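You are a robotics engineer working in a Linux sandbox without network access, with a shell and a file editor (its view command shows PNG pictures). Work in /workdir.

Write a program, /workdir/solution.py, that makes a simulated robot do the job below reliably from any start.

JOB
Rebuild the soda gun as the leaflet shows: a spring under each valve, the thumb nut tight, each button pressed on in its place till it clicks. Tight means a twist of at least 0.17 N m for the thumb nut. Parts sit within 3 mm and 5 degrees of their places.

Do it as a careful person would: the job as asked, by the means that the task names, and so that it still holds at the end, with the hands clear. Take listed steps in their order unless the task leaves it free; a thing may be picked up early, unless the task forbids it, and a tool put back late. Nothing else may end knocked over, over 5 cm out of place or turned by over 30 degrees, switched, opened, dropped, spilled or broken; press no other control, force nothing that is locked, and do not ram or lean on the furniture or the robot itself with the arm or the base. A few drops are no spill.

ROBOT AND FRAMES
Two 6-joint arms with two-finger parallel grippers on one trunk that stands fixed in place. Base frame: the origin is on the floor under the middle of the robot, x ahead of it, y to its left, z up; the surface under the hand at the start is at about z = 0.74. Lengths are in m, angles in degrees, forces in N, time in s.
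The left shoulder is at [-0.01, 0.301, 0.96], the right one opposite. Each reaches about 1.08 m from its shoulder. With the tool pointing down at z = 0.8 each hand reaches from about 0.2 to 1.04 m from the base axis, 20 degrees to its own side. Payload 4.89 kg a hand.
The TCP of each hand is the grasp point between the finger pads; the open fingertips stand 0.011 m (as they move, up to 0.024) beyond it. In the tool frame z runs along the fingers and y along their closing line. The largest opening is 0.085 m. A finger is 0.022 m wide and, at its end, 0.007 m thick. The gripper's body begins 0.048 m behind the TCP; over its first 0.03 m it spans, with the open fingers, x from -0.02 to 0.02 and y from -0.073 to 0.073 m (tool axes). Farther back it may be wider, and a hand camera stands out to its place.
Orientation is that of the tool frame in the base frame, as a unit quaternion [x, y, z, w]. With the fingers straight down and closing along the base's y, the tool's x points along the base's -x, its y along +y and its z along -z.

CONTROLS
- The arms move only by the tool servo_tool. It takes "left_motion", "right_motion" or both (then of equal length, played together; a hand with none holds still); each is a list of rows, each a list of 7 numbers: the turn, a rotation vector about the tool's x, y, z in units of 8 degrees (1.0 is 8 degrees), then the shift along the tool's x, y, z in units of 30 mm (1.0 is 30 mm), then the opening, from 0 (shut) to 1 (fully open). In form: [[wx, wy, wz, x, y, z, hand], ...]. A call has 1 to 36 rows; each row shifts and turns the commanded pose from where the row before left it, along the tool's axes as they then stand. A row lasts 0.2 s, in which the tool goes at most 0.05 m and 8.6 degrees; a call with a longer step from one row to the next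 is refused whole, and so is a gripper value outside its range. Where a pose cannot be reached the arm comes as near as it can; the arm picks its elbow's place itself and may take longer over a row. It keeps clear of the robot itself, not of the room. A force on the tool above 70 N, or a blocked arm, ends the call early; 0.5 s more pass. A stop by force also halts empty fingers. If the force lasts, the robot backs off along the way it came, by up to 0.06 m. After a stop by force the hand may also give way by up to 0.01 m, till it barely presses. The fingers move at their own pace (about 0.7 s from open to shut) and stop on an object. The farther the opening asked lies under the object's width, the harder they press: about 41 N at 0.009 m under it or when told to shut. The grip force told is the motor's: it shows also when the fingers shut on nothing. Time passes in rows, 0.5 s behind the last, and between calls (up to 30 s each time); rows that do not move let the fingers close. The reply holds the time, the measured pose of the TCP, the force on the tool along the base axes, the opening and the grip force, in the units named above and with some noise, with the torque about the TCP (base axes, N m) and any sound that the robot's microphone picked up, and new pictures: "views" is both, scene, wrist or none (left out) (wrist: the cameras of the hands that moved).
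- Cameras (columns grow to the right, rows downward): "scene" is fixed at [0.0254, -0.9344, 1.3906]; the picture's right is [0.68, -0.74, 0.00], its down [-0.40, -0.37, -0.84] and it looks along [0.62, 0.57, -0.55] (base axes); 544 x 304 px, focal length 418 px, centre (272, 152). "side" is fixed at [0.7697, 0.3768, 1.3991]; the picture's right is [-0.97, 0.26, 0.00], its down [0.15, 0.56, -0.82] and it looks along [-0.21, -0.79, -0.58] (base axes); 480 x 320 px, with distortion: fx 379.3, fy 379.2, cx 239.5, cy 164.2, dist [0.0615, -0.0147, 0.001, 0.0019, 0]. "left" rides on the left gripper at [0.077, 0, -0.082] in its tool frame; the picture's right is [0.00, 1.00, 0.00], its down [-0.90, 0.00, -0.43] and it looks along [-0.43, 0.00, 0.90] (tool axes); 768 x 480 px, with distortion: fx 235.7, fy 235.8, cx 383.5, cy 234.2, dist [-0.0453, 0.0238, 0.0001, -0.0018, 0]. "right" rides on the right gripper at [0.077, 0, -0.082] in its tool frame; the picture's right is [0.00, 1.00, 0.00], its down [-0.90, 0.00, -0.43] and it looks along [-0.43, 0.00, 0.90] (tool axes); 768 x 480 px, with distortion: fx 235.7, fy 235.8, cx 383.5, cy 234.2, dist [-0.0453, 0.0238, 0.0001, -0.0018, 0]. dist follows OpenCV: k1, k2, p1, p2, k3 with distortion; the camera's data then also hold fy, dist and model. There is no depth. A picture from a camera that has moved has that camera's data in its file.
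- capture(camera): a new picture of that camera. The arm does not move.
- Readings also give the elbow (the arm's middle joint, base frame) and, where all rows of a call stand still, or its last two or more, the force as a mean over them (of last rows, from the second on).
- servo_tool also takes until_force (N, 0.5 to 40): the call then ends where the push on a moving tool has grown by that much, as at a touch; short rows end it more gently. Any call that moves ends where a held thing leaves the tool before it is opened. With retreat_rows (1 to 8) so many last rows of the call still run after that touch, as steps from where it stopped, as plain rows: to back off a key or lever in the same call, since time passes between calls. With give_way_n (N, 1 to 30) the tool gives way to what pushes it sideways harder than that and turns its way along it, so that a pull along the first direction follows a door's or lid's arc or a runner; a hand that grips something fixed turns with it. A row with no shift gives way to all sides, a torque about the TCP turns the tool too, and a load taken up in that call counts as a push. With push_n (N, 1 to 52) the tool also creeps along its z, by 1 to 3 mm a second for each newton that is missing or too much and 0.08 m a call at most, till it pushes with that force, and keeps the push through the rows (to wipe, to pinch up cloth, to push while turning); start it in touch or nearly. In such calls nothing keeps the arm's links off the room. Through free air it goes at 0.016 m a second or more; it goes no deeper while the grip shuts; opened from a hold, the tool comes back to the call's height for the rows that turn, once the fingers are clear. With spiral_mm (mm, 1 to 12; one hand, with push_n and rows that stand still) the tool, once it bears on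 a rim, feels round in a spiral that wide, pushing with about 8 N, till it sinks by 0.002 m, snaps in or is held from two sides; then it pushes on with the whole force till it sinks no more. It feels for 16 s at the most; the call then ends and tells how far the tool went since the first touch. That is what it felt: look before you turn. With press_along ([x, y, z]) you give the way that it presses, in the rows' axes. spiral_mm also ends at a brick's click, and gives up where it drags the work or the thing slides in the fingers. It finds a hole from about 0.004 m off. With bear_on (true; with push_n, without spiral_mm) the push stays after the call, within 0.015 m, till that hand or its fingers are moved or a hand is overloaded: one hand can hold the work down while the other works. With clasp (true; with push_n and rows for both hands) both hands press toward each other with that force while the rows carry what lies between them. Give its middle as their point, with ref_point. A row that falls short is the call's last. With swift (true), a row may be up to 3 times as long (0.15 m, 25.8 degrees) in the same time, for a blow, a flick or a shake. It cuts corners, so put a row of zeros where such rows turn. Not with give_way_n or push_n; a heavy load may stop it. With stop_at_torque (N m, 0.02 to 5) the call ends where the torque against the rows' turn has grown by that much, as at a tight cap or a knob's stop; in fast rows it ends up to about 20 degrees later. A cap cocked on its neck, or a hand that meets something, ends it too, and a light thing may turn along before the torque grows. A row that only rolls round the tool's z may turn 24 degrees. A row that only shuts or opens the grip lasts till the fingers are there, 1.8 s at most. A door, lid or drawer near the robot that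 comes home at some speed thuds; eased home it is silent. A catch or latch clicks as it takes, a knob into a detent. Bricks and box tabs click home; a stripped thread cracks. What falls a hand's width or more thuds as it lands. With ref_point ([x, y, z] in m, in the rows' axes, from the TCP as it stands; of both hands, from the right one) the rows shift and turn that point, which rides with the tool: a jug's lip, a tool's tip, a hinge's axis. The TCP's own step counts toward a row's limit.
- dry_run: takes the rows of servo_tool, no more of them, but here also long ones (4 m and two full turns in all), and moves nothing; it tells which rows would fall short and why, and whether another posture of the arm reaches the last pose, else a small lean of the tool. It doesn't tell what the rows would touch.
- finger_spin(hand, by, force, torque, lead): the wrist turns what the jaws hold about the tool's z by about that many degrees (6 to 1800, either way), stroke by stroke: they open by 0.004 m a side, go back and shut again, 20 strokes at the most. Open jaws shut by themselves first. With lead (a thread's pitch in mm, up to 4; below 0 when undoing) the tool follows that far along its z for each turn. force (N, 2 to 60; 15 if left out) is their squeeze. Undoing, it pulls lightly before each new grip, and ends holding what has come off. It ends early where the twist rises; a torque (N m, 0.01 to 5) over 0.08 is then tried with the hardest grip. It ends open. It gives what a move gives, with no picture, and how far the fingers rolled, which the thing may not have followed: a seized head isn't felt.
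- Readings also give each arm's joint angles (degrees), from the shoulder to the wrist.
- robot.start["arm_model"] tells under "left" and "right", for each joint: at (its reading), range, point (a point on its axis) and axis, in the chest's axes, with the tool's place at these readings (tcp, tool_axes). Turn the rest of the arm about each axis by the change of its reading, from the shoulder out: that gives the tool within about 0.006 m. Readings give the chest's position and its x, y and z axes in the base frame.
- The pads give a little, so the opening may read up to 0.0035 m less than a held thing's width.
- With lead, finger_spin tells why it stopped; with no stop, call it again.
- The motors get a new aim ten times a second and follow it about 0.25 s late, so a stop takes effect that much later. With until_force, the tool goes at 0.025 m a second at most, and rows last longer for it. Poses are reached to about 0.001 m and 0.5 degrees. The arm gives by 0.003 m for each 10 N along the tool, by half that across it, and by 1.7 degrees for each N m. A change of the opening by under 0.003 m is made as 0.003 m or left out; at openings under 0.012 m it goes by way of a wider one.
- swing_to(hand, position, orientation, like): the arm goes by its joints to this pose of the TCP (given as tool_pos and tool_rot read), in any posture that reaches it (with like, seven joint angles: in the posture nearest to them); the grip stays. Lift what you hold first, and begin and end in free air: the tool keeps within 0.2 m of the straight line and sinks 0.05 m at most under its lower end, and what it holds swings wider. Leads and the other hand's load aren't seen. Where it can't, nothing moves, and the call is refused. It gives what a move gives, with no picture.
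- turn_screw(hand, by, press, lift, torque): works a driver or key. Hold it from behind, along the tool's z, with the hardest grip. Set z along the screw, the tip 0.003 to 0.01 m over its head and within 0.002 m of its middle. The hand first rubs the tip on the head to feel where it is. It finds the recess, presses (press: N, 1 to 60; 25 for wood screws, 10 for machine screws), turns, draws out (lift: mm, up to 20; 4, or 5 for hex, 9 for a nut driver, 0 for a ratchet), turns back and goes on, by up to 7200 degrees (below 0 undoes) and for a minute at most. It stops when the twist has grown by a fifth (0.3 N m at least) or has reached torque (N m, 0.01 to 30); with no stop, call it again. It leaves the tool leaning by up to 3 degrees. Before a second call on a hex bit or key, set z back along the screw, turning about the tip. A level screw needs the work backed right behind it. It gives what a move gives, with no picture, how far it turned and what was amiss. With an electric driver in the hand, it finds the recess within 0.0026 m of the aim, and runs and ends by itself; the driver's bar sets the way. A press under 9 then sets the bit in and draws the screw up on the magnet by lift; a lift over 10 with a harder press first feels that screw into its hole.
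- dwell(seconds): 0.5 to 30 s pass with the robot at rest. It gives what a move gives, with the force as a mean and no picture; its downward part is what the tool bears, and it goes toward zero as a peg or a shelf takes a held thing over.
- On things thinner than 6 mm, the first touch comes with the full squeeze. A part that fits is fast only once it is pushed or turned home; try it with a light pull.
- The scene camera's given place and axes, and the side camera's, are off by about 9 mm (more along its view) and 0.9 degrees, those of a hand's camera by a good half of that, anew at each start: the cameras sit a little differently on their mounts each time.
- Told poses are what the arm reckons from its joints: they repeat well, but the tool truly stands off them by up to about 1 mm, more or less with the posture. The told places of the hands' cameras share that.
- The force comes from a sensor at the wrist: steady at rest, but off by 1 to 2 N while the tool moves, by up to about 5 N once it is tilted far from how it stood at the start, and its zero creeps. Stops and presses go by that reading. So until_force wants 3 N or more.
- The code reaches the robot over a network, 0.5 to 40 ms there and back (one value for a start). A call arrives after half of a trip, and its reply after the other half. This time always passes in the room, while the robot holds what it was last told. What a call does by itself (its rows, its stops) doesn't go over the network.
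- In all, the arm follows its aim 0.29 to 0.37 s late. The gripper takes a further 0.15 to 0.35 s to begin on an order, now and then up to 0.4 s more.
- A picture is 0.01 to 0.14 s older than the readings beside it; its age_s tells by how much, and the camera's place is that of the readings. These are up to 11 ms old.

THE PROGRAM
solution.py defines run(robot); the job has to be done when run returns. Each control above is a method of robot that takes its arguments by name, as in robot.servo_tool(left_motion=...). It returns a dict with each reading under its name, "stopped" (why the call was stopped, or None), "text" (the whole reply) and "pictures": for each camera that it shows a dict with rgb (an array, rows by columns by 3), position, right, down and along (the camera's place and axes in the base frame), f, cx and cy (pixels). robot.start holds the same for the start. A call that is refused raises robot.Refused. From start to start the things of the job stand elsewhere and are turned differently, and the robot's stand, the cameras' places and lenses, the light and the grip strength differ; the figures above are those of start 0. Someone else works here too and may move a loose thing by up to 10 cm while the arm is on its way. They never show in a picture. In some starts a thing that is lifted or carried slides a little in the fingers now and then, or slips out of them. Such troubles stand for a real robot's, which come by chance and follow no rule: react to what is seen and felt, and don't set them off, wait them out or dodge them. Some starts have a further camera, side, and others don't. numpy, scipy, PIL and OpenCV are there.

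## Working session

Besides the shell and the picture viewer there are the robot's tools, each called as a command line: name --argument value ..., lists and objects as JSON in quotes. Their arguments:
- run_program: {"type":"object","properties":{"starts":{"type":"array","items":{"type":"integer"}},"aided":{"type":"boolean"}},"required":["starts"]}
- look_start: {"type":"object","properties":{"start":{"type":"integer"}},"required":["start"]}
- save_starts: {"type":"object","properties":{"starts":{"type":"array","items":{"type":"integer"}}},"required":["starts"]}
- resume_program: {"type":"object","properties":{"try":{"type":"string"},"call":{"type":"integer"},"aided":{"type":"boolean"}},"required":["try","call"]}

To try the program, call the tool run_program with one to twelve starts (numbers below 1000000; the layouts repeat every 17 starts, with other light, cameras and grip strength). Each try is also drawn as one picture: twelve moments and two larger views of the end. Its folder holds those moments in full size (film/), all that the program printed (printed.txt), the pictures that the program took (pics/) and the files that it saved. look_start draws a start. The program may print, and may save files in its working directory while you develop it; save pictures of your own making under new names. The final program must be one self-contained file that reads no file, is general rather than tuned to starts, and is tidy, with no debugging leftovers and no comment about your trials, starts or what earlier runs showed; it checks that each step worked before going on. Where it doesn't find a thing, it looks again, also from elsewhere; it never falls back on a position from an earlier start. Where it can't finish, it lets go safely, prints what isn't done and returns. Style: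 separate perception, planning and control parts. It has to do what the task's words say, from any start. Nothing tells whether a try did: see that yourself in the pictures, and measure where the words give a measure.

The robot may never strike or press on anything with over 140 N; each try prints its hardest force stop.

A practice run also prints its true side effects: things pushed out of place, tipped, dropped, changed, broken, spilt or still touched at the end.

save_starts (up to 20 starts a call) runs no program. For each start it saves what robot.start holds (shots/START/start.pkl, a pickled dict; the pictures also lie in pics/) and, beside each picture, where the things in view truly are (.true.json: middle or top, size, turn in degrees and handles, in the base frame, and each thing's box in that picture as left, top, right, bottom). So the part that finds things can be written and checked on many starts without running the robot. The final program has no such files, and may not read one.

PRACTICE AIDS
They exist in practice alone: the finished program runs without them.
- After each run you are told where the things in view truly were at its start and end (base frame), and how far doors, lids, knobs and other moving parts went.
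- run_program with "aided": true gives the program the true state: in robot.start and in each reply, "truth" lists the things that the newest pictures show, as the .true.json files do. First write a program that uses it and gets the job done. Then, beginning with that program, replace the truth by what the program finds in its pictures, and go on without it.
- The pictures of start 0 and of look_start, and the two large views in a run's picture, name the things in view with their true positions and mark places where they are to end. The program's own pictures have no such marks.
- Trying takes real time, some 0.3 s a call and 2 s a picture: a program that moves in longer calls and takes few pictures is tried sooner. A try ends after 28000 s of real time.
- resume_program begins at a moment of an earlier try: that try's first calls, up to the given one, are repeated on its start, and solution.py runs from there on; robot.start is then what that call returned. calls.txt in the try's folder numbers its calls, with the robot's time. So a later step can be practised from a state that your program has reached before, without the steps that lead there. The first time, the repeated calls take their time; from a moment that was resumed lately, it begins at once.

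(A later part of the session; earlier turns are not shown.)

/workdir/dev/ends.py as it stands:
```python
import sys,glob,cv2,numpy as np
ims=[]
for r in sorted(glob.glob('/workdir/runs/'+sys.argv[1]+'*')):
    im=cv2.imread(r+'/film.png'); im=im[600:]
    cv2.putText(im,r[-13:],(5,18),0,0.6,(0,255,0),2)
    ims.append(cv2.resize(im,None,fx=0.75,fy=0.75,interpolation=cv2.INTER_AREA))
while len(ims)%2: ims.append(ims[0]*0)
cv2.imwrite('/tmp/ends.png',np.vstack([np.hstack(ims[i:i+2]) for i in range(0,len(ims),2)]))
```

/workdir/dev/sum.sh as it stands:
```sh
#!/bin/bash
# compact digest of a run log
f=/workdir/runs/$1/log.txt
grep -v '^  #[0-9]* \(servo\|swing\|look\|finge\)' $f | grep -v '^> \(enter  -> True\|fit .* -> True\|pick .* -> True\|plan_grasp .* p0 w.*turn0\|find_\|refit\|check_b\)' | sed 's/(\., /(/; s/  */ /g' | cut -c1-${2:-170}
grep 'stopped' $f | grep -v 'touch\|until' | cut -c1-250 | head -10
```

run_program --starts '[6801,6803,6805,6808,6813,6800,6802,6804,6807,6809,6811,6815]'

```text
start 6801: the program ran to its end; ended at 864 s after 338 calls; force stops 0; side effects: none; picture: runs/034_start6801/film.png
truly, at the start (base frame, m): valve spring middle [0.616, -0.325, 0.748], turned -36.0 degrees; valve spool middle [0.661, -0.132, 0.746], turned 2.0 degrees; valve spring middle [0.635, -0.464, 0.748], turned -28.0 degrees; valve spool middle [0.584, -0.39, 0.754], turned 82.0 degrees; valve spring middle [0.542, 0.0, 0.748], turned 131.0 degrees; valve spool middle [0.465, -0.365, 0.754], turned 30.0 degrees; valve spring middle [0.424, -0.296, 0.748], turned -11.0 degrees; valve spool middle [0.607, -0.259, 0.754], turned 53.0 degrees; valve spring middle [0.621, -0.165, 0.748], turned 83.0 degrees; valve spool middle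 [0.557, -0.033, 0.754], turned -25.0 degrees; valve spring middle [0.63, -0.131, 0.748], turned 76.0 degrees; valve spool middle [0.703, -0.489, 0.754], turned 106.0 degrees; button plate middle [0.69, -0.065, 0.756], turned 0.0 degrees; thumb nut middle [0.342, -0.318, 0.748], turned -65.0 degrees; white push button middle [0.427, -0.224, 0.747], turned -171.0 degrees; yellow push button middle [0.605, -0.039, 0.747], turned 165.0 degrees
truly, at the end (base frame, m): valve spring middle [0.704, -0.219, 0.805], turned 42.0 degrees; valve spool middle [0.677, -0.193, 0.827], turned -61.0 degrees; valve spring middle [0.705, -0.193, 0.805], turned -22.0 degrees; valve spool middle [0.705, -0.219, 0.827], turned 81.0 degrees; valve spring middle [0.677, -0.245, 0.805], turned 142.0 degrees; valve spool middle [0.704, -0.245, 0.827], turned 29.0 degrees; valve spring middle [0.704, -0.245, 0.805], turned -23.0 degrees; valve spool middle [0.705, -0.193, 0.827], turned 124.0 degrees; valve spring middle [0.677, -0.219, 0.805], turned 29.0 degrees; valve spool middle [0.676, -0.245, 0.827], turned -26.0 degrees; valve spring middle [0.677, -0.193, 0.805], turned 23.0 degrees; valve spool middle [0.676, -0.219, 0.827], turned 105.0 degrees; button plate middle [0.69, -0.235, 0.828], turned -90.0 degrees; thumb nut middle [0.69, -0.279, 0.839], turned -103.0 degrees; white push button middle [0.705, -0.193, 0.838], turned -171.0 degrees; yellow push button middle [0.704, -0.219, 0.838], turned 164.0 degrees

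start 6803: the program ran to its end; ended at 776 s after 309 calls; force stops 0; side effects: none; picture: runs/034_start6803/film.png
truly, at the start (base frame, m): valve spring middle [0.574, -0.05, 0.748], turned -26.0 degrees; valve spool middle [0.767, -0.406, 0.754], turned -161.0 degrees; valve spring middle [0.788, -0.344, 0.748], turned 113.0 degrees; valve spool middle [0.481, -0.059, 0.754], turned 46.0 degrees; valve spring middle [0.655, -0.069, 0.748], turned 14.0 degrees; valve spool middle [0.602, -0.318, 0.754], turned -68.0 degrees; valve spring middle [0.439, -0.294, 0.748], turned -68.0 degrees; valve spool middle [0.723, -0.543, 0.754], turned 27.0 degrees; valve spring middle [0.407, -0.208, 0.748], turned -64.0 degrees; valve spool middle [0.396, -0.259, 0.754], turned 138.0 degrees; valve spring middle [0.569, -0.46, 0.748], turned -74.0 degrees; valve spool middle [0.776, -0.22, 0.754], turned 112.0 degrees; button plate middle [0.698, -0.151, 0.756], turned 7.0 degrees; thumb nut middle [0.759, -0.451, 0.748], turned 54.0 degrees; white push button middle [0.513, -0.426, 0.747], turned 53.0 degrees; yellow push button middle [0.459, -0.405, 0.747], turned -6.0 degrees
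truly, at the end (base frame, m): valve spring middle [0.676, -0.295, 0.805], turned -18.0 degrees; valve spool middle [0.677, -0.269, 0.827], turned -101.0 degrees; valve spring middle [0.676, -0.243, 0.805], turned 75.0 degrees; valve spool middle [0.704, -0.243, 0.827], turned 46.0 degrees; valve spring middle [0.676, -0.268, 0.805], turned 15.0 degrees; valve spool middle [0.704, -0.269, 0.827], turned -157.0 degrees; valve spring middle [0.704, -0.295, 0.805], turned -89.0 degrees; valve spool middle [0.676, -0.295, 0.827], turned 27.0 degrees; valve spring middle [0.704, -0.27, 0.805], turned -76.0 degrees; valve spool middle [0.705, -0.295, 0.827], turned 138.0 degrees; valve spring middle [0.704, -0.243, 0.805], turned -79.0 degrees; valve spool middle [0.676, -0.244, 0.827], turned 142.0 degrees; button plate middle [0.69, -0.285, 0.828], turned -90.0 degrees; thumb nut middle [0.69, -0.33, 0.839], turned -56.0 degrees; white push button middle [0.704, -0.243, 0.838], turned 53.0 degrees; yellow push button middle [0.704, -0.269, 0.838], turned -6.0 degrees

start 6805: the program ran to its end; ended at 1000 s after 382 calls; force stops 0; side effects: none; picture: runs/034_start6805/film.png
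truly, at the start (base frame, m): valve spring middle [0.715, -0.115, 0.748], turned 137.0 degrees; valve spool middle [0.5, -0.267, 0.754], turned -75.0 degrees; valve spring middle [0.495, -0.169, 0.748], turned -39.0 degrees; valve spool middle [0.795, -0.491, 0.754], turned -174.0 degrees; valve spring middle [0.659, -0.036, 0.748], turned -133.0 degrees; valve spool middle [0.706, -0.386, 0.754], turned -110.0 degrees; valve spring middle [0.669, -0.481, 0.748], turned 97.0 degrees; valve spool middle [0.88, -0.185, 0.754], turned 175.0 degrees; valve spring middle [0.695, -0.422, 0.748], turned 59.0 degrees; valve spool middle [0.583, -0.374, 0.754], turned -104.0 degrees; valve spring middle [0.565, -0.136, 0.748], turned 131.0 degrees; valve spool middle [0.544, -0.503, 0.754], turned -51.0 degrees; button plate middle [0.835, -0.105, 0.756], turned -9.0 degrees; thumb nut middle [0.839, -0.526, 0.748], turned -138.0 degrees; white push button middle [0.881, -0.421, 0.747], turned -108.0 degrees; yellow push button middle [0.862, -0.263, 0.747], turned -24.0 degrees
truly, at the end (base frame, m): valve spring middle [0.776, -0.192, 0.805], turned 71.0 degrees; valve spool middle [0.804, -0.245, 0.827], turned -74.0 degrees; valve spring middle [0.803, -0.245, 0.805], turned -56.0 degrees; valve spool middle [0.776, -0.218, 0.827], turned -170.0 degrees; valve spring middle [0.776, -0.219, 0.805], turned -138.0 degrees; valve spool middle [0.776, -0.245, 0.827], turned -71.0 degrees; valve spring middle [0.804, -0.193, 0.805], turned 122.0 degrees; valve spool middle [0.776, -0.192, 0.827], turned -145.0 degrees; valve spring middle [0.776, -0.245, 0.805], turned 56.0 degrees; valve spool middle [0.804, -0.193, 0.827], turned -102.0 degrees; valve spring middle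 [0.803, -0.219, 0.805], turned -154.0 degrees; valve spool middle [0.804, -0.219, 0.827], turned -50.0 degrees; button plate middle [0.79, -0.234, 0.828], turned -90.0 degrees; thumb nut middle [0.79, -0.28, 0.839], turned -172.0 degrees; white push button middle [0.804, -0.192, 0.838], turned -158.0 degrees; yellow push button middle [0.804, -0.218, 0.838], turned -95.0 degrees

start 6808: the program ran to its end; ended at 829 s after 326 calls; force stops 0; side effects: none; picture: runs/034_start6808/film.png
truly, at the start (base frame, m): valve spring middle [0.714, -0.181, 0.748], turned -105.0 degrees; valve spool middle [0.875, -0.131, 0.754], turned -113.0 degrees; valve spring middle [0.717, -0.078, 0.748], turned -59.0 degrees; valve spool middle [0.895, -0.184, 0.754], turned 72.0 degrees; valve spring middle [0.689, -0.393, 0.748], turned 107.0 degrees; valve spool middle [0.554, -0.143, 0.754], turned 31.0 degrees; valve spring middle [0.622, -0.007, 0.748], turned -44.0 degrees; valve spool middle [0.535, -0.358, 0.754], turned -19.0 degrees; valve spring middle [0.54, -0.315, 0.748], turned 153.0 degrees; valve spool middle [0.518, -0.27, 0.754], turned 163.0 degrees; valve spring middle [0.589, 0.014, 0.748], turned 73.0 degrees; valve spool middle [0.647, -0.394, 0.754], turned -146.0 degrees; button plate middle [0.782, -0.01, 0.756], turned 13.0 degrees; thumb nut middle [0.753, -0.534, 0.748], turned -170.0 degrees; white push button middle [0.826, -0.413, 0.747], turned -73.0 degrees; yellow push button middle [0.861, -0.273, 0.747], turned -51.0 degrees
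truly, at the end (base frame, m): valve spring middle [0.775, -0.169, 0.805], turned 161.0 degrees; valve spool middle [0.776, -0.169, 0.827], turned -73.0 degrees; valve spring middle [0.776, -0.144, 0.805], turned -104.0 degrees; valve spool middle [0.776, -0.143, 0.827], turned 73.0 degrees; valve spring middle [0.804, -0.169, 0.805], turned 100.0 degrees; valve spool middle [0.804, -0.143, 0.827], turned 31.0 degrees; valve spring middle [0.776, -0.196, 0.805], turned -45.0 degrees; valve spool middle [0.804, -0.195, 0.827], turned -18.0 degrees; valve spring middle [0.805, -0.195, 0.805], turned 165.0 degrees; valve spool middle [0.804, -0.169, 0.827], turned 163.0 degrees; valve spring middle [0.804, -0.143, 0.805], turned 74.0 degrees; valve spool middle [0.776, -0.195, 0.827], turned -146.0 degrees; button plate middle [0.79, -0.184, 0.828], turned -90.0 degrees; thumb nut middle [0.79, -0.23, 0.839], turned 157.0 degrees; white push button middle [0.804, -0.143, 0.838], turned -73.0 degrees; yellow push button middle [0.804, -0.169, 0.838], turned -142.0 degrees

start 6813: the program ran to its end; ended at 909 s after 349 calls; force stops 0; side effects: none; picture: runs/034_start6813/film.png
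truly, at the start (base frame, m): valve spring middle [0.619, -0.269, 0.748], turned 104.0 degrees; valve spool middle [0.793, -0.098, 0.754], turned -134.0 degrees; valve spring middle [0.68, -0.584, 0.748], turned -176.0 degrees; valve spool middle [0.97, -0.448, 0.754], turned 100.0 degrees; valve spring middle [0.78, -0.574, 0.748], turned -48.0 degrees; valve spool middle [0.731, -0.513, 0.754], turned -40.0 degrees; valve spring middle [0.811, -0.149, 0.748], turned 9.0 degrees; valve spool middle [0.773, -0.492, 0.754], turned -156.0 degrees; valve spring middle [0.821, -0.485, 0.748], turned -154.0 degrees; valve spool middle [0.764, -0.685, 0.754], turned -52.0 degrees; valve spring middle [0.814, -0.31, 0.748], turned -13.0 degrees; valve spool middle [0.974, -0.396, 0.754], turned -84.0 degrees; button plate middle [0.896, -0.182, 0.756], turned 7.0 degrees; thumb nut middle [0.867, -0.579, 0.748], turned -108.0 degrees; white push button middle [0.972, -0.252, 0.747], turned -150.0 degrees; yellow push button middle [0.969, -0.362, 0.747], turned 134.0 degrees
truly, at the end (base frame, m): valve spring middle [0.904, -0.344, 0.805], turned 104.0 degrees; valve spool middle [0.876, -0.345, 0.827], turned -134.0 degrees; valve spring middle [0.904, -0.319, 0.805], turned -160.0 degrees; valve spool middle [0.876, -0.319, 0.827], turned 40.0 degrees; valve spring middle [0.904, -0.292, 0.805], turned -42.0 degrees; valve spool middle [0.904, -0.345, 0.827], turned -39.0 degrees; valve spring middle [0.876, -0.293, 0.805], turned 0.0 degrees; valve spool middle [0.904, -0.319, 0.827], turned -155.0 degrees; valve spring middle [0.876, -0.318, 0.805], turned 143.0 degrees; valve spool middle [0.904, -0.292, 0.827], turned -52.0 degrees; valve spring middle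 [0.876, -0.344, 0.805], turned -55.0 degrees; valve spool middle [0.876, -0.293, 0.827], turned -83.0 degrees; button plate middle [0.89, -0.334, 0.828], turned -90.0 degrees; thumb nut middle [0.89, -0.38, 0.839], turned -148.0 degrees; white push button middle [0.904, -0.292, 0.838], turned -155.0 degrees; yellow push button middle [0.904, -0.318, 0.838], turned 64.0 degrees

start 6800: the program ran to its end; ended at 1260 s after 500 calls; force stops 0; side effects: none; picture: runs/034_start6800/film.png
truly, at the start (base frame, m): valve spring middle [0.536, -0.488, 0.748], turned -18.0 degrees; valve spool middle [0.441, -0.149, 0.754], turned -104.0 degrees; valve spring middle [0.614, -0.198, 0.748], turned -177.0 degrees; valve spool middle [0.63, -0.163, 0.754], turned 110.0 degrees; valve spring middle [0.561, -0.625, 0.748], turned 109.0 degrees; valve spool middle [0.582, -0.084, 0.754], turned -86.0 degrees; valve spring middle [0.717, -0.529, 0.748], turned -118.0 degrees; valve spool middle [0.739, -0.175, 0.754], turned -38.0 degrees; valve spring middle [0.484, -0.487, 0.748], turned -38.0 degrees; valve spool middle [0.704, -0.178, 0.746], turned 179.0 degrees; valve spring middle [0.756, -0.53, 0.748], turned 31.0 degrees; valve spool middle [0.615, -0.126, 0.754], turned 86.0 degrees; button plate middle [0.719, -0.11, 0.756], turned 5.0 degrees; thumb nut middle [0.765, -0.657, 0.748], turned 96.0 degrees; white push button middle [0.399, -0.498, 0.747], turned -150.0 degrees; yellow push button middle [0.57, -0.451, 0.747], turned 4.0 degrees
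truly, at the end (base frame, m): valve spring middle [0.704, -0.269, 0.805], turned -7.0 degrees; valve spool middle [0.704, -0.295, 0.827], turned -104.0 degrees; valve spring middle [0.675, -0.295, 0.805], turned 164.0 degrees; valve spool middle [0.704, -0.242, 0.827], turned 110.0 degrees; valve spring middle [0.704, -0.242, 0.805], turned 98.0 degrees; valve spool middle [0.704, -0.268, 0.827], turned -85.0 degrees; valve spring middle [0.676, -0.269, 0.805], turned -165.0 degrees; valve spool middle [0.676, -0.242, 0.827], turned -38.0 degrees; valve spring middle [0.704, -0.294, 0.805], turned -60.0 degrees; valve spool middle [0.676, -0.269, 0.827], turned -124.0 degrees; valve spool middle [0.676, -0.294, 0.827], turned 88.0 degrees; button plate middle [0.69, -0.284, 0.828], turned -90.0 degrees; thumb nut middle [0.69, -0.33, 0.839], turned 34.0 degrees; white push button middle [0.704, -0.242, 0.838], turned -150.0 degrees; yellow push button middle [0.704, -0.268, 0.838], turned 3.0 degrees; red push button middle [0.704, -0.294, 0.838], turned -36.0 degrees

start 6802: the program ran to its end; ended at 1044 s after 411 calls; force stops 0; side effects: none; picture: runs/034_start6802/film.png
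truly, at the start (base frame, m): valve spring middle [0.86, -0.068, 0.748], turned 126.0 degrees; valve spool middle [0.604, 0.0, 0.754], turned -68.0 degrees; valve spring middle [0.454, -0.175, 0.748], turned -74.0 degrees; valve spool middle [0.805, -0.15, 0.754], turned -83.0 degrees; valve spring middle [0.656, -0.181, 0.748], turned -153.0 degrees; valve spool middle [0.645, -0.454, 0.754], turned -165.0 degrees; valve spring middle [0.932, -0.071, 0.748], turned -63.0 degrees; valve spool middle [0.68, -0.237, 0.754], turned 129.0 degrees; valve spring middle [0.684, -0.615, 0.748], turned 81.0 degrees; valve spool middle [0.402, -0.105, 0.754], turned -165.0 degrees; valve spring middle [0.713, -0.484, 0.748], turned 32.0 degrees; valve spool middle [0.65, -0.515, 0.754], turned 15.0 degrees; button plate middle [0.729, -0.057, 0.756], turned 4.0 degrees; thumb nut middle [0.513, -0.248, 0.748], turned -5.0 degrees; white push button middle [0.568, -0.419, 0.747], turned 127.0 degrees; yellow push button middle [0.585, -0.501, 0.747], turned -91.0 degrees
truly, at the end (base frame, m): valve spring middle [0.726, -0.143, 0.805], turned 137.0 degrees; valve spool middle [0.726, -0.169, 0.827], turned -69.0 degrees; valve spring middle [0.754, -0.194, 0.805], turned -76.0 degrees; valve spool middle [0.726, -0.143, 0.827], turned -116.0 degrees; valve spring middle [0.754, -0.143, 0.805], turned 135.0 degrees; valve spool middle [0.754, -0.169, 0.827], turned -166.0 degrees; valve spring middle [0.754, -0.168, 0.805], turned -83.0 degrees; valve spool middle [0.726, -0.194, 0.827], turned -151.0 degrees; valve spring middle [0.726, -0.195, 0.805], turned 75.0 degrees; valve spool middle [0.754, -0.195, 0.827], turned -165.0 degrees; valve spring middle [0.726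, -0.169, 0.805], turned 47.0 degrees; valve spool middle [0.754, -0.142, 0.827], turned 13.0 degrees; button plate middle [0.74, -0.184, 0.828], turned -90.0 degrees; thumb nut middle [0.74, -0.23, 0.839], turned 23.0 degrees; white push button middle [0.754, -0.143, 0.838], turned 127.0 degrees; yellow push button middle [0.754, -0.169, 0.839], turned -91.0 degrees

start 6804: the program ran to its end; ended at 985 s after 388 calls; force stops 0; side effects: none; picture: runs/034_start6804/film.png
truly, at the start (base frame, m): valve spring middle [0.687, -0.061, 0.748], turned 116.0 degrees; valve spool middle [0.532, -0.155, 0.754], turned 58.0 degrees; valve spring middle [0.842, -0.219, 0.748], turned -158.0 degrees; valve spool middle [0.797, -0.425, 0.754], turned -71.0 degrees; valve spring middle [0.666, 0.044, 0.748], turned -112.0 degrees; valve spool middle [0.444, -0.062, 0.754], turned 175.0 degrees; valve spring middle [0.804, -0.336, 0.748], turned 140.0 degrees; valve spool middle [0.585, -0.295, 0.762], turned 108.0 degrees; valve spring middle [0.505, -0.416, 0.748], turned 157.0 degrees; valve spool middle [0.846, -0.109, 0.754], turned 4.0 degrees; valve spring middle [0.539, 0.01, 0.748], turned 20.0 degrees; valve spool middle [0.842, -0.343, 0.754], turned 105.0 degrees; button plate middle [0.772, -0.009, 0.756], turned -4.0 degrees; thumb nut middle [0.575, -0.461, 0.748], turned 40.0 degrees; white push button middle [0.839, -0.295, 0.747], turned 20.0 degrees; yellow push button middle [0.429, -0.157, 0.747], turned 175.0 degrees
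truly, at the end (base frame, m): valve spring middle [0.726, -0.143, 0.805], turned 105.0 degrees; valve spool middle [0.755, -0.143, 0.827], turned 147.0 degrees; valve spool middle [0.727, -0.194, 0.827], turned -72.0 degrees; valve spring middle [0.754, -0.169, 0.805], turned -85.0 degrees; valve spool middle [0.755, -0.195, 0.827], turned 174.0 degrees; valve spring middle [0.727, -0.194, 0.805], turned -136.0 degrees; valve spool middle [0.755, -0.168, 0.827], turned 108.0 degrees; valve spring middle [0.755, -0.195, 0.805], turned -171.0 degrees; valve spool middle [0.727, -0.143, 0.827], turned 3.0 degrees; valve spring middle [0.727, -0.168, 0.805], turned 17.0 degrees; valve spool middle [0.727, -0.168, 0.827], turned 104.0 degrees; button plate middle [0.741, -0.184, 0.828], turned -90.0 degrees; thumb nut middle [0.74, -0.23, 0.839], turned 9.0 degrees; white push button middle [0.755, -0.143, 0.839], turned 20.0 degrees; yellow push button middle [0.755, -0.169, 0.839], turned 175.0 degrees; red push button middle [0.755, -0.194, 0.838], turned 179.0 degrees

start 6807: the program ran to its end; ended at 1038 s after 409 calls; force stops 0; side effects: none; picture: runs/034_start6807/film.png
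truly, at the start (base frame, m): valve spring middle [0.766, -0.297, 0.748], turned 84.0 degrees; valve spring middle [0.929, -0.28, 0.748], turned 40.0 degrees; valve spool middle [0.761, -0.115, 0.754], turned -75.0 degrees; valve spool middle [0.623, -0.483, 0.754], turned 143.0 degrees; valve spring middle [0.593, -0.085, 0.748], turned 125.0 degrees; valve spool middle [0.73, -0.011, 0.754], turned 84.0 degrees; valve spool middle [0.801, -0.655, 0.754], turned -13.0 degrees; valve spring middle [0.694, -0.49, 0.748], turned 176.0 degrees; valve spool middle [0.646, -0.567, 0.754], turned 7.0 degrees; button plate middle [0.866, -0.052, 0.756], turned -24.0 degrees; thumb nut middle [0.82, -0.537, 0.748], turned 60.0 degrees; white push button middle [0.581, -0.12, 0.747], turned 40.0 degrees; yellow push button middle [0.925, -0.433, 0.747], turned -161.0 degrees; red push button middle [0.735, -0.452, 0.747], turned -111.0 degrees; blue push button middle [0.932, -0.563, 0.747], turned 177.0 degrees; green push button middle [0.86, -0.488, 0.747], turned -62.0 degrees
truly, at the end (base frame, m): valve spring middle [0.826, -0.219, 0.805], turned 164.0 degrees; valve spring middle [0.826, -0.245, 0.805], turned -21.0 degrees; valve spool middle [0.854, -0.193, 0.827], turned -74.0 degrees; valve spool middle [0.854, -0.245, 0.827], turned 142.0 degrees; valve spring middle [0.854, -0.244, 0.805], turned 135.0 degrees; valve spool middle [0.826, -0.219, 0.827], turned 84.0 degrees; valve spool middle [0.826, -0.245, 0.827], turned -12.0 degrees; valve spring middle [0.854, -0.219, 0.805], turned 169.0 degrees; valve spool middle [0.854, -0.219, 0.827], turned 7.0 degrees; button plate middle [0.84, -0.234, 0.828], turned -90.0 degrees; thumb nut middle [0.84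, -0.28, 0.839], turned 33.0 degrees; white push button middle [0.854, -0.192, 0.838], turned 39.0 degrees; yellow push button middle [0.854, -0.218, 0.838], turned 169.0 degrees; red push button middle [0.854, -0.244, 0.838], turned -111.0 degrees; blue push button middle [0.826, -0.192, 0.838], turned 177.0 degrees; green push button middle [0.826, -0.218, 0.838], turned -62.0 degrees

start 6809: the program ran to its end; ended at 1291 s after 547 calls; force stops 0; side effects: none; picture: runs/034_start6809/film.png
truly, at the start (base frame, m): valve spring middle [0.546, -0.11, 0.748], turned -144.0 degrees; valve spool middle [0.444, -0.315, 0.754], turned 63.0 degrees; valve spring middle [0.767, -0.222, 0.748], turned 124.0 degrees; valve spool middle [0.812, -0.259, 0.754], turned 51.0 degrees; valve spring middle [0.833, -0.546, 0.748], turned 74.0 degrees; valve spool middle [0.479, -0.304, 0.754], turned -27.0 degrees; valve spring middle [0.666, -0.39, 0.748], turned 108.0 degrees; valve spool middle [0.557, -0.158, 0.754], turned -69.0 degrees; valve spring middle [0.534, -0.553, 0.748], turned 168.0 degrees; valve spool middle [0.677, -0.231, 0.754], turned 167.0 degrees; valve spring middle [0.684, -0.554, 0.748], turned -32.0 degrees; valve spool middle [0.661, -0.346, 0.754], turned 57.0 degrees; button plate middle [0.722, -0.142, 0.756], turned 26.0 degrees; thumb nut middle [0.699, -0.651, 0.748], turned -72.0 degrees; white push button middle [0.833, -0.338, 0.747], turned 72.0 degrees; yellow push button middle [0.462, -0.363, 0.747], turned -46.0 degrees
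truly, at the end (base frame, m): valve spring middle [0.754, -0.319, 0.805], turned -131.0 degrees; valve spool middle [0.754, -0.344, 0.827], turned 63.0 degrees; valve spring middle [0.726, -0.318, 0.805], turned 135.0 degrees; valve spool middle [0.726, -0.293, 0.827], turned 71.0 degrees; valve spring middle [0.726, -0.292, 0.805], turned 135.0 degrees; valve spool middle [0.754, -0.319, 0.827], turned -28.0 degrees; valve spring middle [0.754, -0.293, 0.805], turned 177.0 degrees; valve spool middle [0.754, -0.293, 0.827], turned -69.0 degrees; valve spring middle [0.754, -0.345, 0.805], turned 158.0 degrees; valve spool middle [0.726, -0.319, 0.827], turned 168.0 degrees; valve spring middle [0.726, -0.345, 0.805], turned -9.0 degrees; valve spool middle [0.726, -0.344, 0.827], turned 127.0 degrees; button plate middle [0.74, -0.334, 0.828], turned -90.0 degrees; thumb nut middle [0.74, -0.38, 0.839], turned -97.0 degrees; white push button middle [0.754, -0.293, 0.838], turned 132.0 degrees; yellow push button middle [0.754, -0.319, 0.838], turned -46.0 degrees

start 6811: the program ran to its end; ended at 814 s after 315 calls; force stops 0; side effects: none; picture: runs/034_start6811/film.png
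truly, at the start (base frame, m): valve spring middle [0.623, 0.039, 0.748], turned 117.0 degrees; valve spool middle [0.514, -0.369, 0.754], turned -29.0 degrees; valve spring middle [0.429, -0.249, 0.748], turned 159.0 degrees; valve spool middle [0.503, -0.14, 0.754], turned -111.0 degrees; valve spring middle [0.48, -0.029, 0.748], turned 64.0 degrees; valve spool middle [0.663, -0.285, 0.754], turned 163.0 degrees; valve spring middle [0.667, 0.001, 0.748], turned -9.0 degrees; valve spool middle [0.561, 0.012, 0.754], turned 62.0 degrees; valve spring middle [0.511, -0.336, 0.748], turned -118.0 degrees; valve spool middle [0.655, -0.323, 0.754], turned 4.0 degrees; valve spring middle [0.662, -0.175, 0.748], turned 119.0 degrees; valve spool middle [0.644, -0.51, 0.754], turned -8.0 degrees; button plate middle [0.766, 0.008, 0.756], turned -21.0 degrees; thumb nut middle [0.621, -0.434, 0.748], turned -6.0 degrees; white push button middle [0.833, -0.257, 0.747], turned 173.0 degrees; yellow push button middle [0.597, -0.348, 0.747], turned -57.0 degrees
truly, at the end (base frame, m): valve spring middle [0.725, -0.168, 0.805], turned 111.0 degrees; valve spool middle [0.754, -0.194, 0.827], turned -30.0 degrees; valve spring middle [0.753, -0.195, 0.805], turned 162.0 degrees; valve spool middle [0.754, -0.168, 0.827], turned -111.0 degrees; valve spring middle [0.754, -0.142, 0.805], turned 75.0 degrees; valve spool middle [0.726, -0.169, 0.827], turned -127.0 degrees; valve spring middle [0.726, -0.142, 0.805], turned 42.0 degrees; valve spool middle [0.726, -0.143, 0.827], turned 60.0 degrees; valve spring middle [0.754, -0.168, 0.805], turned -106.0 degrees; valve spool middle [0.726, -0.195, 0.827], turned -35.0 degrees; valve spring middle [0.726, -0.194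, 0.805], turned 36.0 degrees; valve spool middle [0.754, -0.142, 0.827], turned -10.0 degrees; button plate middle [0.74, -0.184, 0.828], turned -90.0 degrees; thumb nut middle [0.74, -0.229, 0.839], turned -79.0 degrees; white push button middle [0.754, -0.143, 0.838], turned 132.0 degrees; yellow push button middle [0.754, -0.169, 0.838], turned -57.0 degrees

start 6815: the program ran to its end; ended at 1018 s after 428 calls; force stops 0; side effects: none; picture: runs/034_start6815/film.png
truly, at the start (base frame, m): valve spring middle [0.472, -0.157, 0.748], turned -68.0 degrees; valve spool middle [0.663, -0.173, 0.754], turned -8.0 degrees; valve spring middle [0.836, -0.009, 0.748], turned 127.0 degrees; valve spool middle [0.609, -0.405, 0.754], turned -160.0 degrees; valve spring middle [0.803, -0.307, 0.746], turned 87.0 degrees; valve spool middle [0.546, 0.022, 0.754], turned 44.0 degrees; valve spring middle [0.507, 0.013, 0.748], turned 53.0 degrees; valve spool middle [0.668, -0.353, 0.754], turned -38.0 degrees; valve spring middle [0.819, -0.192, 0.748], turned -96.0 degrees; valve spool middle [0.469, -0.106, 0.754], turned 123.0 degrees; valve spring middle [0.609, 0.003, 0.748], turned -31.0 degrees; valve spool middle [0.49, -0.314, 0.754], turned -83.0 degrees; button plate middle [0.713, -0.024, 0.756], turned -7.0 degrees; thumb nut middle [0.547, -0.381, 0.748], turned -96.0 degrees; white push button middle [0.559, -0.328, 0.747], turned -128.0 degrees; yellow push button middle [0.543, -0.495, 0.747], turned 154.0 degrees
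truly, at the end (base frame, m): valve spring middle [0.726, -0.143, 0.805], turned -75.0 degrees; valve spool middle [0.726, -0.169, 0.827], turned -78.0 degrees; valve spring middle [0.727, -0.195, 0.805], turned 138.0 degrees; valve spool middle [0.754, -0.143, 0.827], turned -160.0 degrees; valve spring middle [0.726, -0.169, 0.805], turned 135.0 degrees; valve spool middle [0.726, -0.143, 0.827], turned 44.0 degrees; valve spring middle [0.754, -0.195, 0.805], turned 73.0 degrees; valve spool middle [0.726, -0.195, 0.827], turned -107.0 degrees; valve spring middle [0.754, -0.143, 0.805], turned -165.0 degrees; valve spool middle [0.754, -0.169, 0.827], turned 123.0 degrees; valve spring middle [0.754, -0.169, 0.805], turned -47.0 degrees; valve spool middle [0.754, -0.195, 0.827], turned -83.0 degrees; button plate middle [0.74, -0.184, 0.828], turned -90.0 degrees; thumb nut middle [0.74, -0.23, 0.839], turned -136.0 degrees; white push button middle [0.754, -0.142, 0.838], turned -127.0 degrees; yellow push button middle [0.754, -0.168, 0.838], turned 154.0 degrees
```

```bash
cd /workdir; cat dev/s2.sh; dev/s2.sh 034 2>&1 | cut -c1-220 | head -120; cat /tmp/z2.out | cut -c1-150 | head -70
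```

```text
#!/bin/bash
for r in /workdir/runs/$1*; do r=$(basename $r); L=/workdir/runs/$r/log.txt; echo == $r; dev/sum.sh $r 150 | grep -v "^> inspect.*-> [a-z]*\[[-0-9. ]*\] 0\.[5-9]" | grep -v 'bore_signs\|calibrate\|fetch_plate.*True\|plan_plate_grasp -> G\|finge\|^> touch\|press_button.*True' | head -${2:-50}; grep bore_signs $L | sed 's/.*(\(....\)[0-9]*, \(....\).*/\1,\2/' | tr '\n' ' '; echo; echo touch $(grep '^> touch' $L | awk '{print $4}'); echo $(grep -o "^  #[0-9]* [a-z0-9]* .*'heard': '[^']*'" $L | sed "s/^  #\([0-9]*\) \([a-z0-9]*\).*'heard': '\([^']*\)'/\1:\3/") nut $(grep finge $L | sed 's/.*torque.: \([0-9.]*\).*{\(.......\).*rolled.: \([0-9]*\).*/\1\2\3/'); grep -v ^EXC /workdir/runs/$r/printed.txt | tail -5; done
== 034_start6800
> survey (.) -> None 45.6s
> inspect (spool[ 0.7031 -0.1772 0.746 ] axis[0.02 1. 0. ] 0.73) -> spool[ 0.7036 -0.1777 0.746 ] axis[0.02 1. 0. ] 0.69 9.0s
> plan_grasp -> Grasp([ 0.7037 -0.1695 0.7654] s89 p50 w0.012 turn-90) 0.1s
> put_away (.) -> None 1.0s
> inspect (nut[ 0.7636 -0.6548 0.748 ] 0.87) -> None 1.2s
> spot_on_gun -> None 22.2s
> press_button -> False 0.1s
> survey (.) -> None 21.4s
> inspect (orange[ 0.5971 -0.1332 0.747 ] 0.79) -> orange[ 0.5966 -0.1338 0.748 ] axis[ 0.02 -1. -0. ] 0.72 4.0s
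> put_away (.) -> None 0.2s
> inspect (orange[ 0.49 -0.4884 0.748 ] axis[-0.09 -1. -0. ] 0.72) -> orange[ 0.4924 -0.4891 0.748 ] axis[-0.07 -1. -0. ] 0.74 3.1s
> plan_grasp -> Grasp([ 0.4911 -0.5066 0.7654] s-94 p50 w0.016 turn-90) 0.0s
> put_away (.) -> None 0.2s
> enter -> False 1.0s
> fit (blue, 5) -> False 2.8s
> put_away (.) -> None 0.2s
> inspect (blue[ 0.55 -0.4884 0.747 ] 0.85) -> blue[ 0.547 -0.4883 0.748 ] axis[-0.99 0.1 -0. ] 0.72 2.5s
> plan_grasp -> Grasp([ 0.5312 -0.4866 0.767 ] s-6 p-40 w0.016 turn90) 0.0s
> put_away (.) -> None 0.2s
END calls 500 clock 1260 real 2265 cpu 177
  #307 servo16  t841.7 p[0.6728, -0.3106, 0.8947] F[-0.3, 1.0, -0.6] w0.0000 f28 {'stopped': 'stopped in row 12 (right hand): the held thing left the tool; the commanded pose is now the measured one'}
2.10,0.25 0.90,0.33 1.02,0.21 0.89,0.18 0.50,0.15 0.55,0.13 1.02,2.71 0.92,2.43 0.98,1.58 1.08,2.09 0.98,1.71 1.09,1.61 
touch 0.0221 0.0214 0.0214 0.0216 0.0164 0.0213 0.0214 0.0214
264:snap 281:snap 298:snap 419:snap 436:snap 495:snap nut 0.28'finger970 0.28'finger900 0.28'stoppe318 EXC enter Setback the held thing has left the fingers EXC fit Setback the held thing has left the fingers
== 034_start6801
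> survey (.) -> None 44.0s
> inspect (spool[ 0.6615 -0.1328 0.746 ] axis[-0.02 1. 0. ] 0.77) -> spool[ 0.6614 -0.1328 0.746 ] axis[-0.02 1. 0. ] 0.70 6.2s
> plan_grasp -> Grasp([ 0.6612 -0.1246 0.7654] s91 p50 w0.012 turn-90) 0.1s
> put_away (.) -> None 2.3s
END calls 338 clock 864 real 1722 cpu 104
0.71,0.34 1.02,0.47 0.27,0.36 0.29,0.29 0.86,0.29 0.46,0.17 0.68,2.61 0.63,2.28 0.72,1.47 0.64,1.99 0.56,1.79 0.66,1.63 
touch 0.0217 0.0211 0.0210 0.0211 0.0212 0.0213 0.0212
248:snap 265:snap 282:snap 299:snap 316:snap 333:snap nut 0.28'finger960 0.28'finger900 0.28'stoppe317
== 034_start6802
> survey (.) -> None 41.3s
> plan_grasp -> Grasp([ 0.931 -0.0697 0.771 ] s-30 p-10 w0.012 turn0) 0.1s
> put_away (.) -> None 0.2s
> spot_on_gun -> None 12.5s
> search_gun (spool) -> None 13.1s
> survey (.) -> None 37.3s
> plan_grasp -> Grasp([ 0.7971 -0.1416 0.7809] s10 p10 w0.006 turn0) 1.9s
> put_away (.) -> None 0.9s
END calls 411 clock 1044 real 1981 cpu 158
  #187 servo16  t420.9 p[0.7928, -0.1489, 0.8959] F[0.2, 0.2, 0.1] w0.0000 f19 {'stopped': 'stopped in row 6 (right hand): the held thing left the tool; the commanded pose is now the measured one', 'heard': 'thud'}
1.86,0.26 0.74,0.40 0.82,0.23 0.62,0.18 1.35,0.19 0.65,0.11 0.88,2.73 0.72,2.39 0.81,1.44 0.66,1.92 0.74,1.73 0.62,0.10 0.74,2.73 0.70,2.41 0.87,1.53 0.81,2.01 0.73,1.83 0.86,1.56 
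touch 0.0222 0.0213 0.0215 0.0216 0.0215 0.0214 0.0217
187:thud 321:snap 332:snap 355:snap 372:snap 389:snap 406:snap nut EXC enter Setback the held thing has left the fingers EXC fit Setback the held thing has left the fingers 0.28'finger960 0.28'finger900 0.28'stoppe320
== 034_start6803
> survey (.) -> None 42.4s
END calls 309 clock 776 real 1559 cpu 94
1.80,0.33 1.36,0.42 0.29,0.30 0.84,0.19 1.06,0.16 0.81,0.16 0.78,2.63 0.70,2.43 0.90,1.87 0.90,2.17 0.76,1.77 0.82,1.69 
touch 0.0220 0.0213 0.0211 0.0213 0.0213 0.0212 0.0213
219:snap 236:snap 253:snap 270:snap 287:snap 304:snap nut 0.28'finger970 0.28'finger900 0.28'stoppe319
== 034_start6804
> survey (.) -> None 40.7s
> pick (spring[0.5391 0.0095 0.748 ] 0.72) -> False 0.1s
> inspect (spring[0.5391 0.0095 0.748 ] 0.72) -> None 2.8s
> survey (.) -> None 34.6s
> survey (.) -> None 21.1s
END calls 388 clock 986 real 1870 cpu 150
1.01,0.36 0.25,0.39 0.58,0.22 1.27,0.26 1.05,0.21 0.86,0.12 0.77,2.60 0.60,2.36 0.69,1.57 0.71,2.09 0.60,1.84 0.72,1.57 
touch 0.0229 0.0223 0.0222 0.0222 0.0222 0.0222 0.0221
267:snap 278:snap 326:snap 343:snap 360:snap 383:snap nut 0.28'finger960 0.28'finger900 0.28'stoppe314
== 034_start6805
> survey (.) -> None 42.9s
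> spot_on_gun -> orange[ 0.774 -0.2637 0.8385] axis[-0.98 -0.21 -0. ] 0.65 26.6s
> fit (orange, 3) -> False 28.7s
> inspect (orange[ 0.774 -0.2637 0.8385] axis[-0.98 -0.21 -0. ] 0.65) -> orange[ 0.774 -0.2636 0.8385] axis[-0.99 -0.1 -0. ] 0.66 3.1s
> put_away (.) -> None 0.2s
> inspect (orange[ 0.6502 -0.4388 0.748 ] axis[-1. -0.02 0. ] 0.66) -> orange[ 0.6493 -0.4346 0.748 ] axis[-0.9 -0.44 -0. ] 0.74 3.7s
> plan_grasp -> Grasp([ 0.6351 -0.4415 0.767 ] s26 p-40 w0.016 turn90) 0.0s
> put_away (.) -> None 0.2s
END calls 382 clock 1000 real 1930 cpu 146
1.82,0.31 0.48,0.35 0.94,0.31 1.10,0.25 1.34,0.30 0.43,0.14 1.08,2.59 0.89,2.35 0.89,1.67 0.93,2.03 0.89,1.72 0.82,1.60 
touch 0.0219 0.0212 0.0212 0.0212 0.0189 0.0213 0.0212 0.0211
219:snap 236:snap 253:snap 343:snap 360:snap 377:snap nut 0.28'finger960 0.28'finger900 0.28'stoppe317
== 034_start6807
> survey (.) -> None 44.0s
> spot_on_gun -> None 5.2s
> search_gun (spring) -> None 5.8s
> survey (.) -> None 45.0s
> inspect (spring[ 0.9035 -0.1635 0.746 ] axis[0.12 0.99 0. ] 0.52) -> spring[ 0.903 -0.1649 0.746 ] axis[0.02 1. 0. ] 0.57 7.1s
> plan_grasp -> Grasp([ 0.9031 -0.1594 0.7679] s-91 p-20 w0.012 turn0) 13.4s
> put_away (.) -> None 0.5s
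> inspect (spring[ 0.54 -0.2187 0.746 ] axis[0.09 1. 0. ] 0.57) -> spring[ 0.539 -0.2183 0.746 ] axis[0.07 1. 0. ] 0.58 4.9s
> plan_grasp -> Grasp([ 0.54 -0.2034 0.767 ] s-94 p-40 w0.012 turn90) 0.0s
> put_away (.) -> None 0.2s
END calls 409 clock 1038 real 2088 cpu 176
  #67 servo18  t148.7 p[0.893, -0.1949, 0.8753] F[-0.1, -0.5, 0.7] w0.0000 f29 {'stopped': 'stopped in row 9 (right hand): the held thing left the tool; the commanded pose is now the measured one', 'heard': 'thud'}
0.58,0.27 0.68,0.38 0.04,0.07 0.05,0.03 0.06,0.05 0.03,0.03 0.72,0.29 0.43,0.38 0.58,0.24 0.85,0.21 0.46,0.22 0.28,0.13 0.91,2.56 0.64,2.34 0.71,1.79 0.78,1.92 0.63,1.76 0.77,1.66 
touch 0.0217 0.0210 0.0210 0.0210 0.0209 0.0211 0.0210
67:thud 319:snap 336:snap 353:snap 370:snap 387:snap 404:snap nut EXC enter Setback the held thing has left the fingers EXC fit Setback the held thing has left the fingers 0.28'finger960 0.28'finger900 0.28'stoppe316
== 034_start6808
> survey (.) -> None 42.9s
> pick (spring[ 0.7169 -0.0783 0.748 ] 0.66) -> False 0.1s
> inspect (spring[ 0.7169 -0.0783 0.748 ] 0.66) -> None 2.1s
END calls 326 clock 829 real 1667 cpu 103
1.12,0.30 0.58,0.38 0.83,0.35 0.83,0.21 0.30,0.19 0.60,0.17 0.76,2.35 0.72,2.22 0.73,1.65 0.76,1.83 0.66,1.64 0.71,1.61 
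touch 0.0224 0.0217 0.0214 0.0217 0.0217 0.0216 0.0218
236:snap 253:snap 270:snap 287:snap 298:snap 321:snap nut 0.28'finger960 0.28'finger900 0.28'stoppe320
== 034_start6809
> survey (.) -> None 45.8s
> pick (spring[ 0.8327 -0.546 0.748 ] 0.70) -> False 0.1s
> inspect (spring[ 0.8327 -0.546 0.748 ] 0.70) -> None 1.7s
> survey (.) -> None 37.3s
> press_button -> False 0.0s
> spot_on_gun -> None 28.5s
> press_button -> False 0.1s
> fit (blue, 5) -> False 31.8s
> survey (.) -> None 15.6s
> inspect (blue[ 0.6599 -0.0211 0.747 ] 0.80) -> blue[ 0.6601 -0.0206 0.748 ] axis[0.59 0.81 0. ] 0.72 3.4s
> plan_grasp -> Grasp([ 0.6582 -0.0203 0.7678] s-10 p15 w0.019 turn0) 4.8s
> pick (blue[ 0.6601 -0.0206 0.748 ] axis[0.59 0.81 0. ] 0.72) -> False 4.9s
> inspect (blue[ 0.6601 -0.0206 0.748 ] axis[0.59 0.81 0. ] 0.72) -> blue[ 0.6601 -0.0206 0.748 ] axis[0.59 0.81 0. ] 0.73 3.1s
> plan_grasp -> Grasp([ 0.6582 -0.0203 0.7678] s-10 p15 w0.019 turn0) 4.7s
> pick (blue[ 0.6601 -0.0206 0.748 ] axis[0.59 0.81 0. ] 0.73) -> False 4.8s
> survey (.) -> None 11.7s
> survey (.) -> None 16.9s
> inspect (blue[ 0.6606 -0.0206 0.748 ] axis[0.54 0.84 0. ] 0.75) -> blue[ 0.66 -0.0206 0.748 ] axis[0.59 0.81 0. ] 0.72 3.1s
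031_start5100 0024 clutter 1617 1617 near 1133 1133 parts 24 24
031_start5100 0224 clutter 970 970 near 221 221 parts 11 10
     - white [ 0.198  0.004 -0.072] lying 0.46 doubt 0.99 misl
031_start5100 0407 clutter 1939 1939 near 991 991 parts 9 10
     + yellow [-0.274 -0.204 -0.078]  0.61 doubt 0.97 misl
031_start5102 0024 clutter 1343 1343 near 1011 1011 parts 26 26
031_start5102 0152 clutter 774 774 near 219 219 parts 19 18
     - white [-0.01   0.038 -0.072] lying 0.47 doubt 0.96 misl
031_start5102 0209 clutter 1935 1935 near 1132 1132 parts 23 23
031_start5104 0024 clutter 1654 1654 near 1110 1110 parts 26 26
031_start5104 0339 clutter 1446 1446 near 760 760 parts 10 11
     + yellow [-0.324 -0.203 -0.078]  0.61 doubt 0.95 misl
031_start5104 0457 clutter 2018 2018 near 1129 1129 parts 12 12
031_start5106 0024 clutter 1526 1526 near 1130 1130 parts 26 26
031_start5106 0307 clutter 2106 2106 near 1142 1142 parts 13 13
031_start5107 0024 clutter 1552 1552 near 1122 1122 parts 25 25
031_start5107 0101 clutter 1678 1678 near 769 769 parts 17 17
031_start5109 0024 clutter 1431 1431 near 1000 1000 parts 24 24
031_start5109 0308 clutter 1517 1517 near 644 644 parts 7 7
031_start5110 0024 clutter 1658 1658 near 1100 1100 parts 23 23
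031_start5110 0212 clutter 1393 1393 near 556 556 parts 13 13
031_start5111 0024 clutter 1604 1604 near 1080 1080 parts 27 26
     - yellow [-0.387 -0.201 -0.078]  0.71 doubt 0.31 
     - white [ 0.201  0.003 -0.073]  0.55 doubt 0.57 misl
     - white [ 0.116 -0.116 -0.077] lying 0.48 doubt 0.90 misl
     + nut [-0.385 -0.2   -0.077]  0.68 doubt 0.39 
     + white [ 0.198  0.011 -0.077] lying 0.56 doubt 0.50 misl
031_start5112 0024 clutter 1387 1387 near 1072 1072 parts 29 29
     - white [ 0.22  -0.003 -0.072] lying 0.52 doubt 0.71 
     + white [ 0.219  0.003 -0.078]  0.51 doubt 0.77 misl
031_start5114 0024 clutter 1435 1435 near 1018 1018 parts 26 26
031_start5115 0024 clutter 1467 1467 near 1116 1116 parts 27 27
031_start5116 0024 clutter 1540 1540 near 1134 1134 parts 26 26
```

```bash
cd /workdir; dev/s2.sh 034_start6809 2>&1 | cut -c1-220 | tail -42;  dev/s2.sh 034_start681 2>&1 | cut -c1-220; python3 dev/ends.py 034
```

```text
== 034_start6809
> survey (.) -> None 45.8s
> pick (spring[ 0.8327 -0.546 0.748 ] 0.70) -> False 0.1s
> inspect (spring[ 0.8327 -0.546 0.748 ] 0.70) -> None 1.7s
> survey (.) -> None 37.3s
> press_button -> False 0.0s
> spot_on_gun -> None 28.5s
> press_button -> False 0.1s
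> fit (blue, 5) -> False 31.8s
> survey (.) -> None 15.6s
> inspect (blue[ 0.6599 -0.0211 0.747 ] 0.80) -> blue[ 0.6601 -0.0206 0.748 ] axis[0.59 0.81 0. ] 0.72 3.4s
> plan_grasp -> Grasp([ 0.6582 -0.0203 0.7678] s-10 p15 w0.019 turn0) 4.8s
> pick (blue[ 0.6601 -0.0206 0.748 ] axis[0.59 0.81 0. ] 0.72) -> False 4.9s
> inspect (blue[ 0.6601 -0.0206 0.748 ] axis[0.59 0.81 0. ] 0.72) -> blue[ 0.6601 -0.0206 0.748 ] axis[0.59 0.81 0. ] 0.73 3.1s
> plan_grasp -> Grasp([ 0.6582 -0.0203 0.7678] s-10 p15 w0.019 turn0) 4.7s
> pick (blue[ 0.6601 -0.0206 0.748 ] axis[0.59 0.81 0. ] 0.73) -> False 4.8s
> survey (.) -> None 11.7s
> survey (.) -> None 16.9s
> inspect (blue[ 0.6606 -0.0206 0.748 ] axis[0.54 0.84 0. ] 0.75) -> blue[ 0.66 -0.0206 0.748 ] axis[0.59 0.81 0. ] 0.72 3.1s
> put_away (.) -> None 0.4s
> inspect (blue[ 0.5994 -0.5393 0.748 ] axis[0.09 1. 0. ] 0.72) -> blue[ 0.5983 -0.54 0.748 ] axis[0.07 1. 0. ] 0.71 2.7s
> plan_grasp -> Grasp([ 0.5994 -0.5242 0.767 ] s-94 p-40 w0.016 turn90) 0.0s
> put_away (.) -> None 0.2s
END calls 547 clock 1291 real 2391 cpu 241
0.91,0.25 0.68,0.45 0.68,0.19 1.11,0.17 0.84,0.17 0.96,0.10 0.97,2.57 0.75,2.34 0.78,1.66 0.93,1.93 0.73,1.74 0.83,1.55 
touch 0.0216 0.0213 0.0211 0.0212 0.0213 0.0211 0.0160 0.0161 0.0211
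269:snap 286:snap 303:snap 320:snap 337:snap 542:snap nut 0.28'finger970 0.28'finger900 0.28'stoppe321
== 034_start6811
> survey (.) -> None 45.1s
END calls 315 clock 814 real 1733 cpu 90
0.93,0.29 0.90,0.32 0.68,0.18 1.04,0.16 1.00,0.17 0.34,0.11 0.98,2.78 0.84,2.37 0.95,1.48 0.88,2.24 0.82,1.87 0.96,1.64 
touch 0.0222 0.0215 0.0216 0.0215 0.0214 0.0214 0.0214
225:snap 242:snap 259:snap 276:snap 293:snap 310:snap nut 0.28'finger960 0.28'finger900 0.28'stoppe319
== 034_start6813
> survey (.) -> None 46.7s
> plan_grasp -> Grasp([ 0.9714 -0.3964 0.7809] s-170 p10 w0.006 turn0) 1.3s
> put_away (.) -> None 1.0s
> plan_grasp -> Grasp([ 0.9713 -0.2548 0.7719] s-120 p10 w0.016 turn0) 0.1s
> put_away (.) -> None 1.0s
END calls 349 clock 909 real 1778 cpu 107
0.95,0.25 0.51,0.24 0.49,0.16 0.97,0.15 0.45,0.09 0.40,0.11 0.96,2.71 0.73,2.39 1.05,1.57 1.00,2.00 0.96,1.70 1.06,1.48 
touch 0.0225 0.0220 0.0220 0.0220 0.0220 0.0219 0.0220
238:snap 255:snap 293:snap 304:snap 327:snap 344:snap nut 0.28'finger970 0.28'finger900 0.28'stoppe315
== 034_start6815
> survey (.) -> None 45.6s
> spot_on_gun -> None 1.5s
> search_gun (spring) -> None 2.2s
> inspect (spring[ 0.8029 -0.3009 0.746 ] axis[0.17 0.98 0. ] 0.54) -> spring[ 0.8036 -0.3064 0.746 ] axis[1. 0. 0.] 0.53 5.2s
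> put_away (.) -> None 0.7s
> inspect (spring[ 0.4399 -0.2081 0.746 ] axis[ 1. -0.09 -0. ] 0.53) -> spring[ 0.4381 -0.2081 0.746 ] axis[ 1. -0.05 0. ] 0.50 4.6s
> plan_grasp -> Grasp([ 0.4232 -0.2074 0.767 ] s-3 p-40 w0.012 turn90) 0.0s
> put_away (.) -> None 0.2s
> inspect (spring[ 0.6181 -0.2934 0.758 ] axis[1. 0.05 0. ] 0.45) -> None 7.0s
> survey (.) -> None 42.2s
END calls 428 clock 1018 real 1959 cpu 161
  #47 servo12  t100.0 p[0.6491, -0.1806, 0.8694] F[-0.6, 0.2, 0.5] w0.0000 f24 {'stopped': 'stopped in row 8 (right hand): the held thing left the tool; the commanded pose is now the measured one'}
0.06,0.13 0.06,0.19 0.04,0.12 0.07,0.06 0.03,0.06 0.03,0.03 0.51,0.32 0.73,0.43 0.46,0.33 0.49,0.24 1.32,0.25 0.89,0.19 0.87,2.44 0.60,2.15 0.71,1.62 0.79,1.86 0.71,1.59 0.71,1.63 
touch 0.0222 0.0215 0.0217 0.0218 0.0219 0.0219 0.0218
338:snap 355:snap 372:snap 383:snap 400:snap 423:snap nut EXC enter Setback the held thing has left the fingers EXC fit Setback the held thing has left the fingers 0.28'finger960 0.28'finger900 0.28'stoppe319
```

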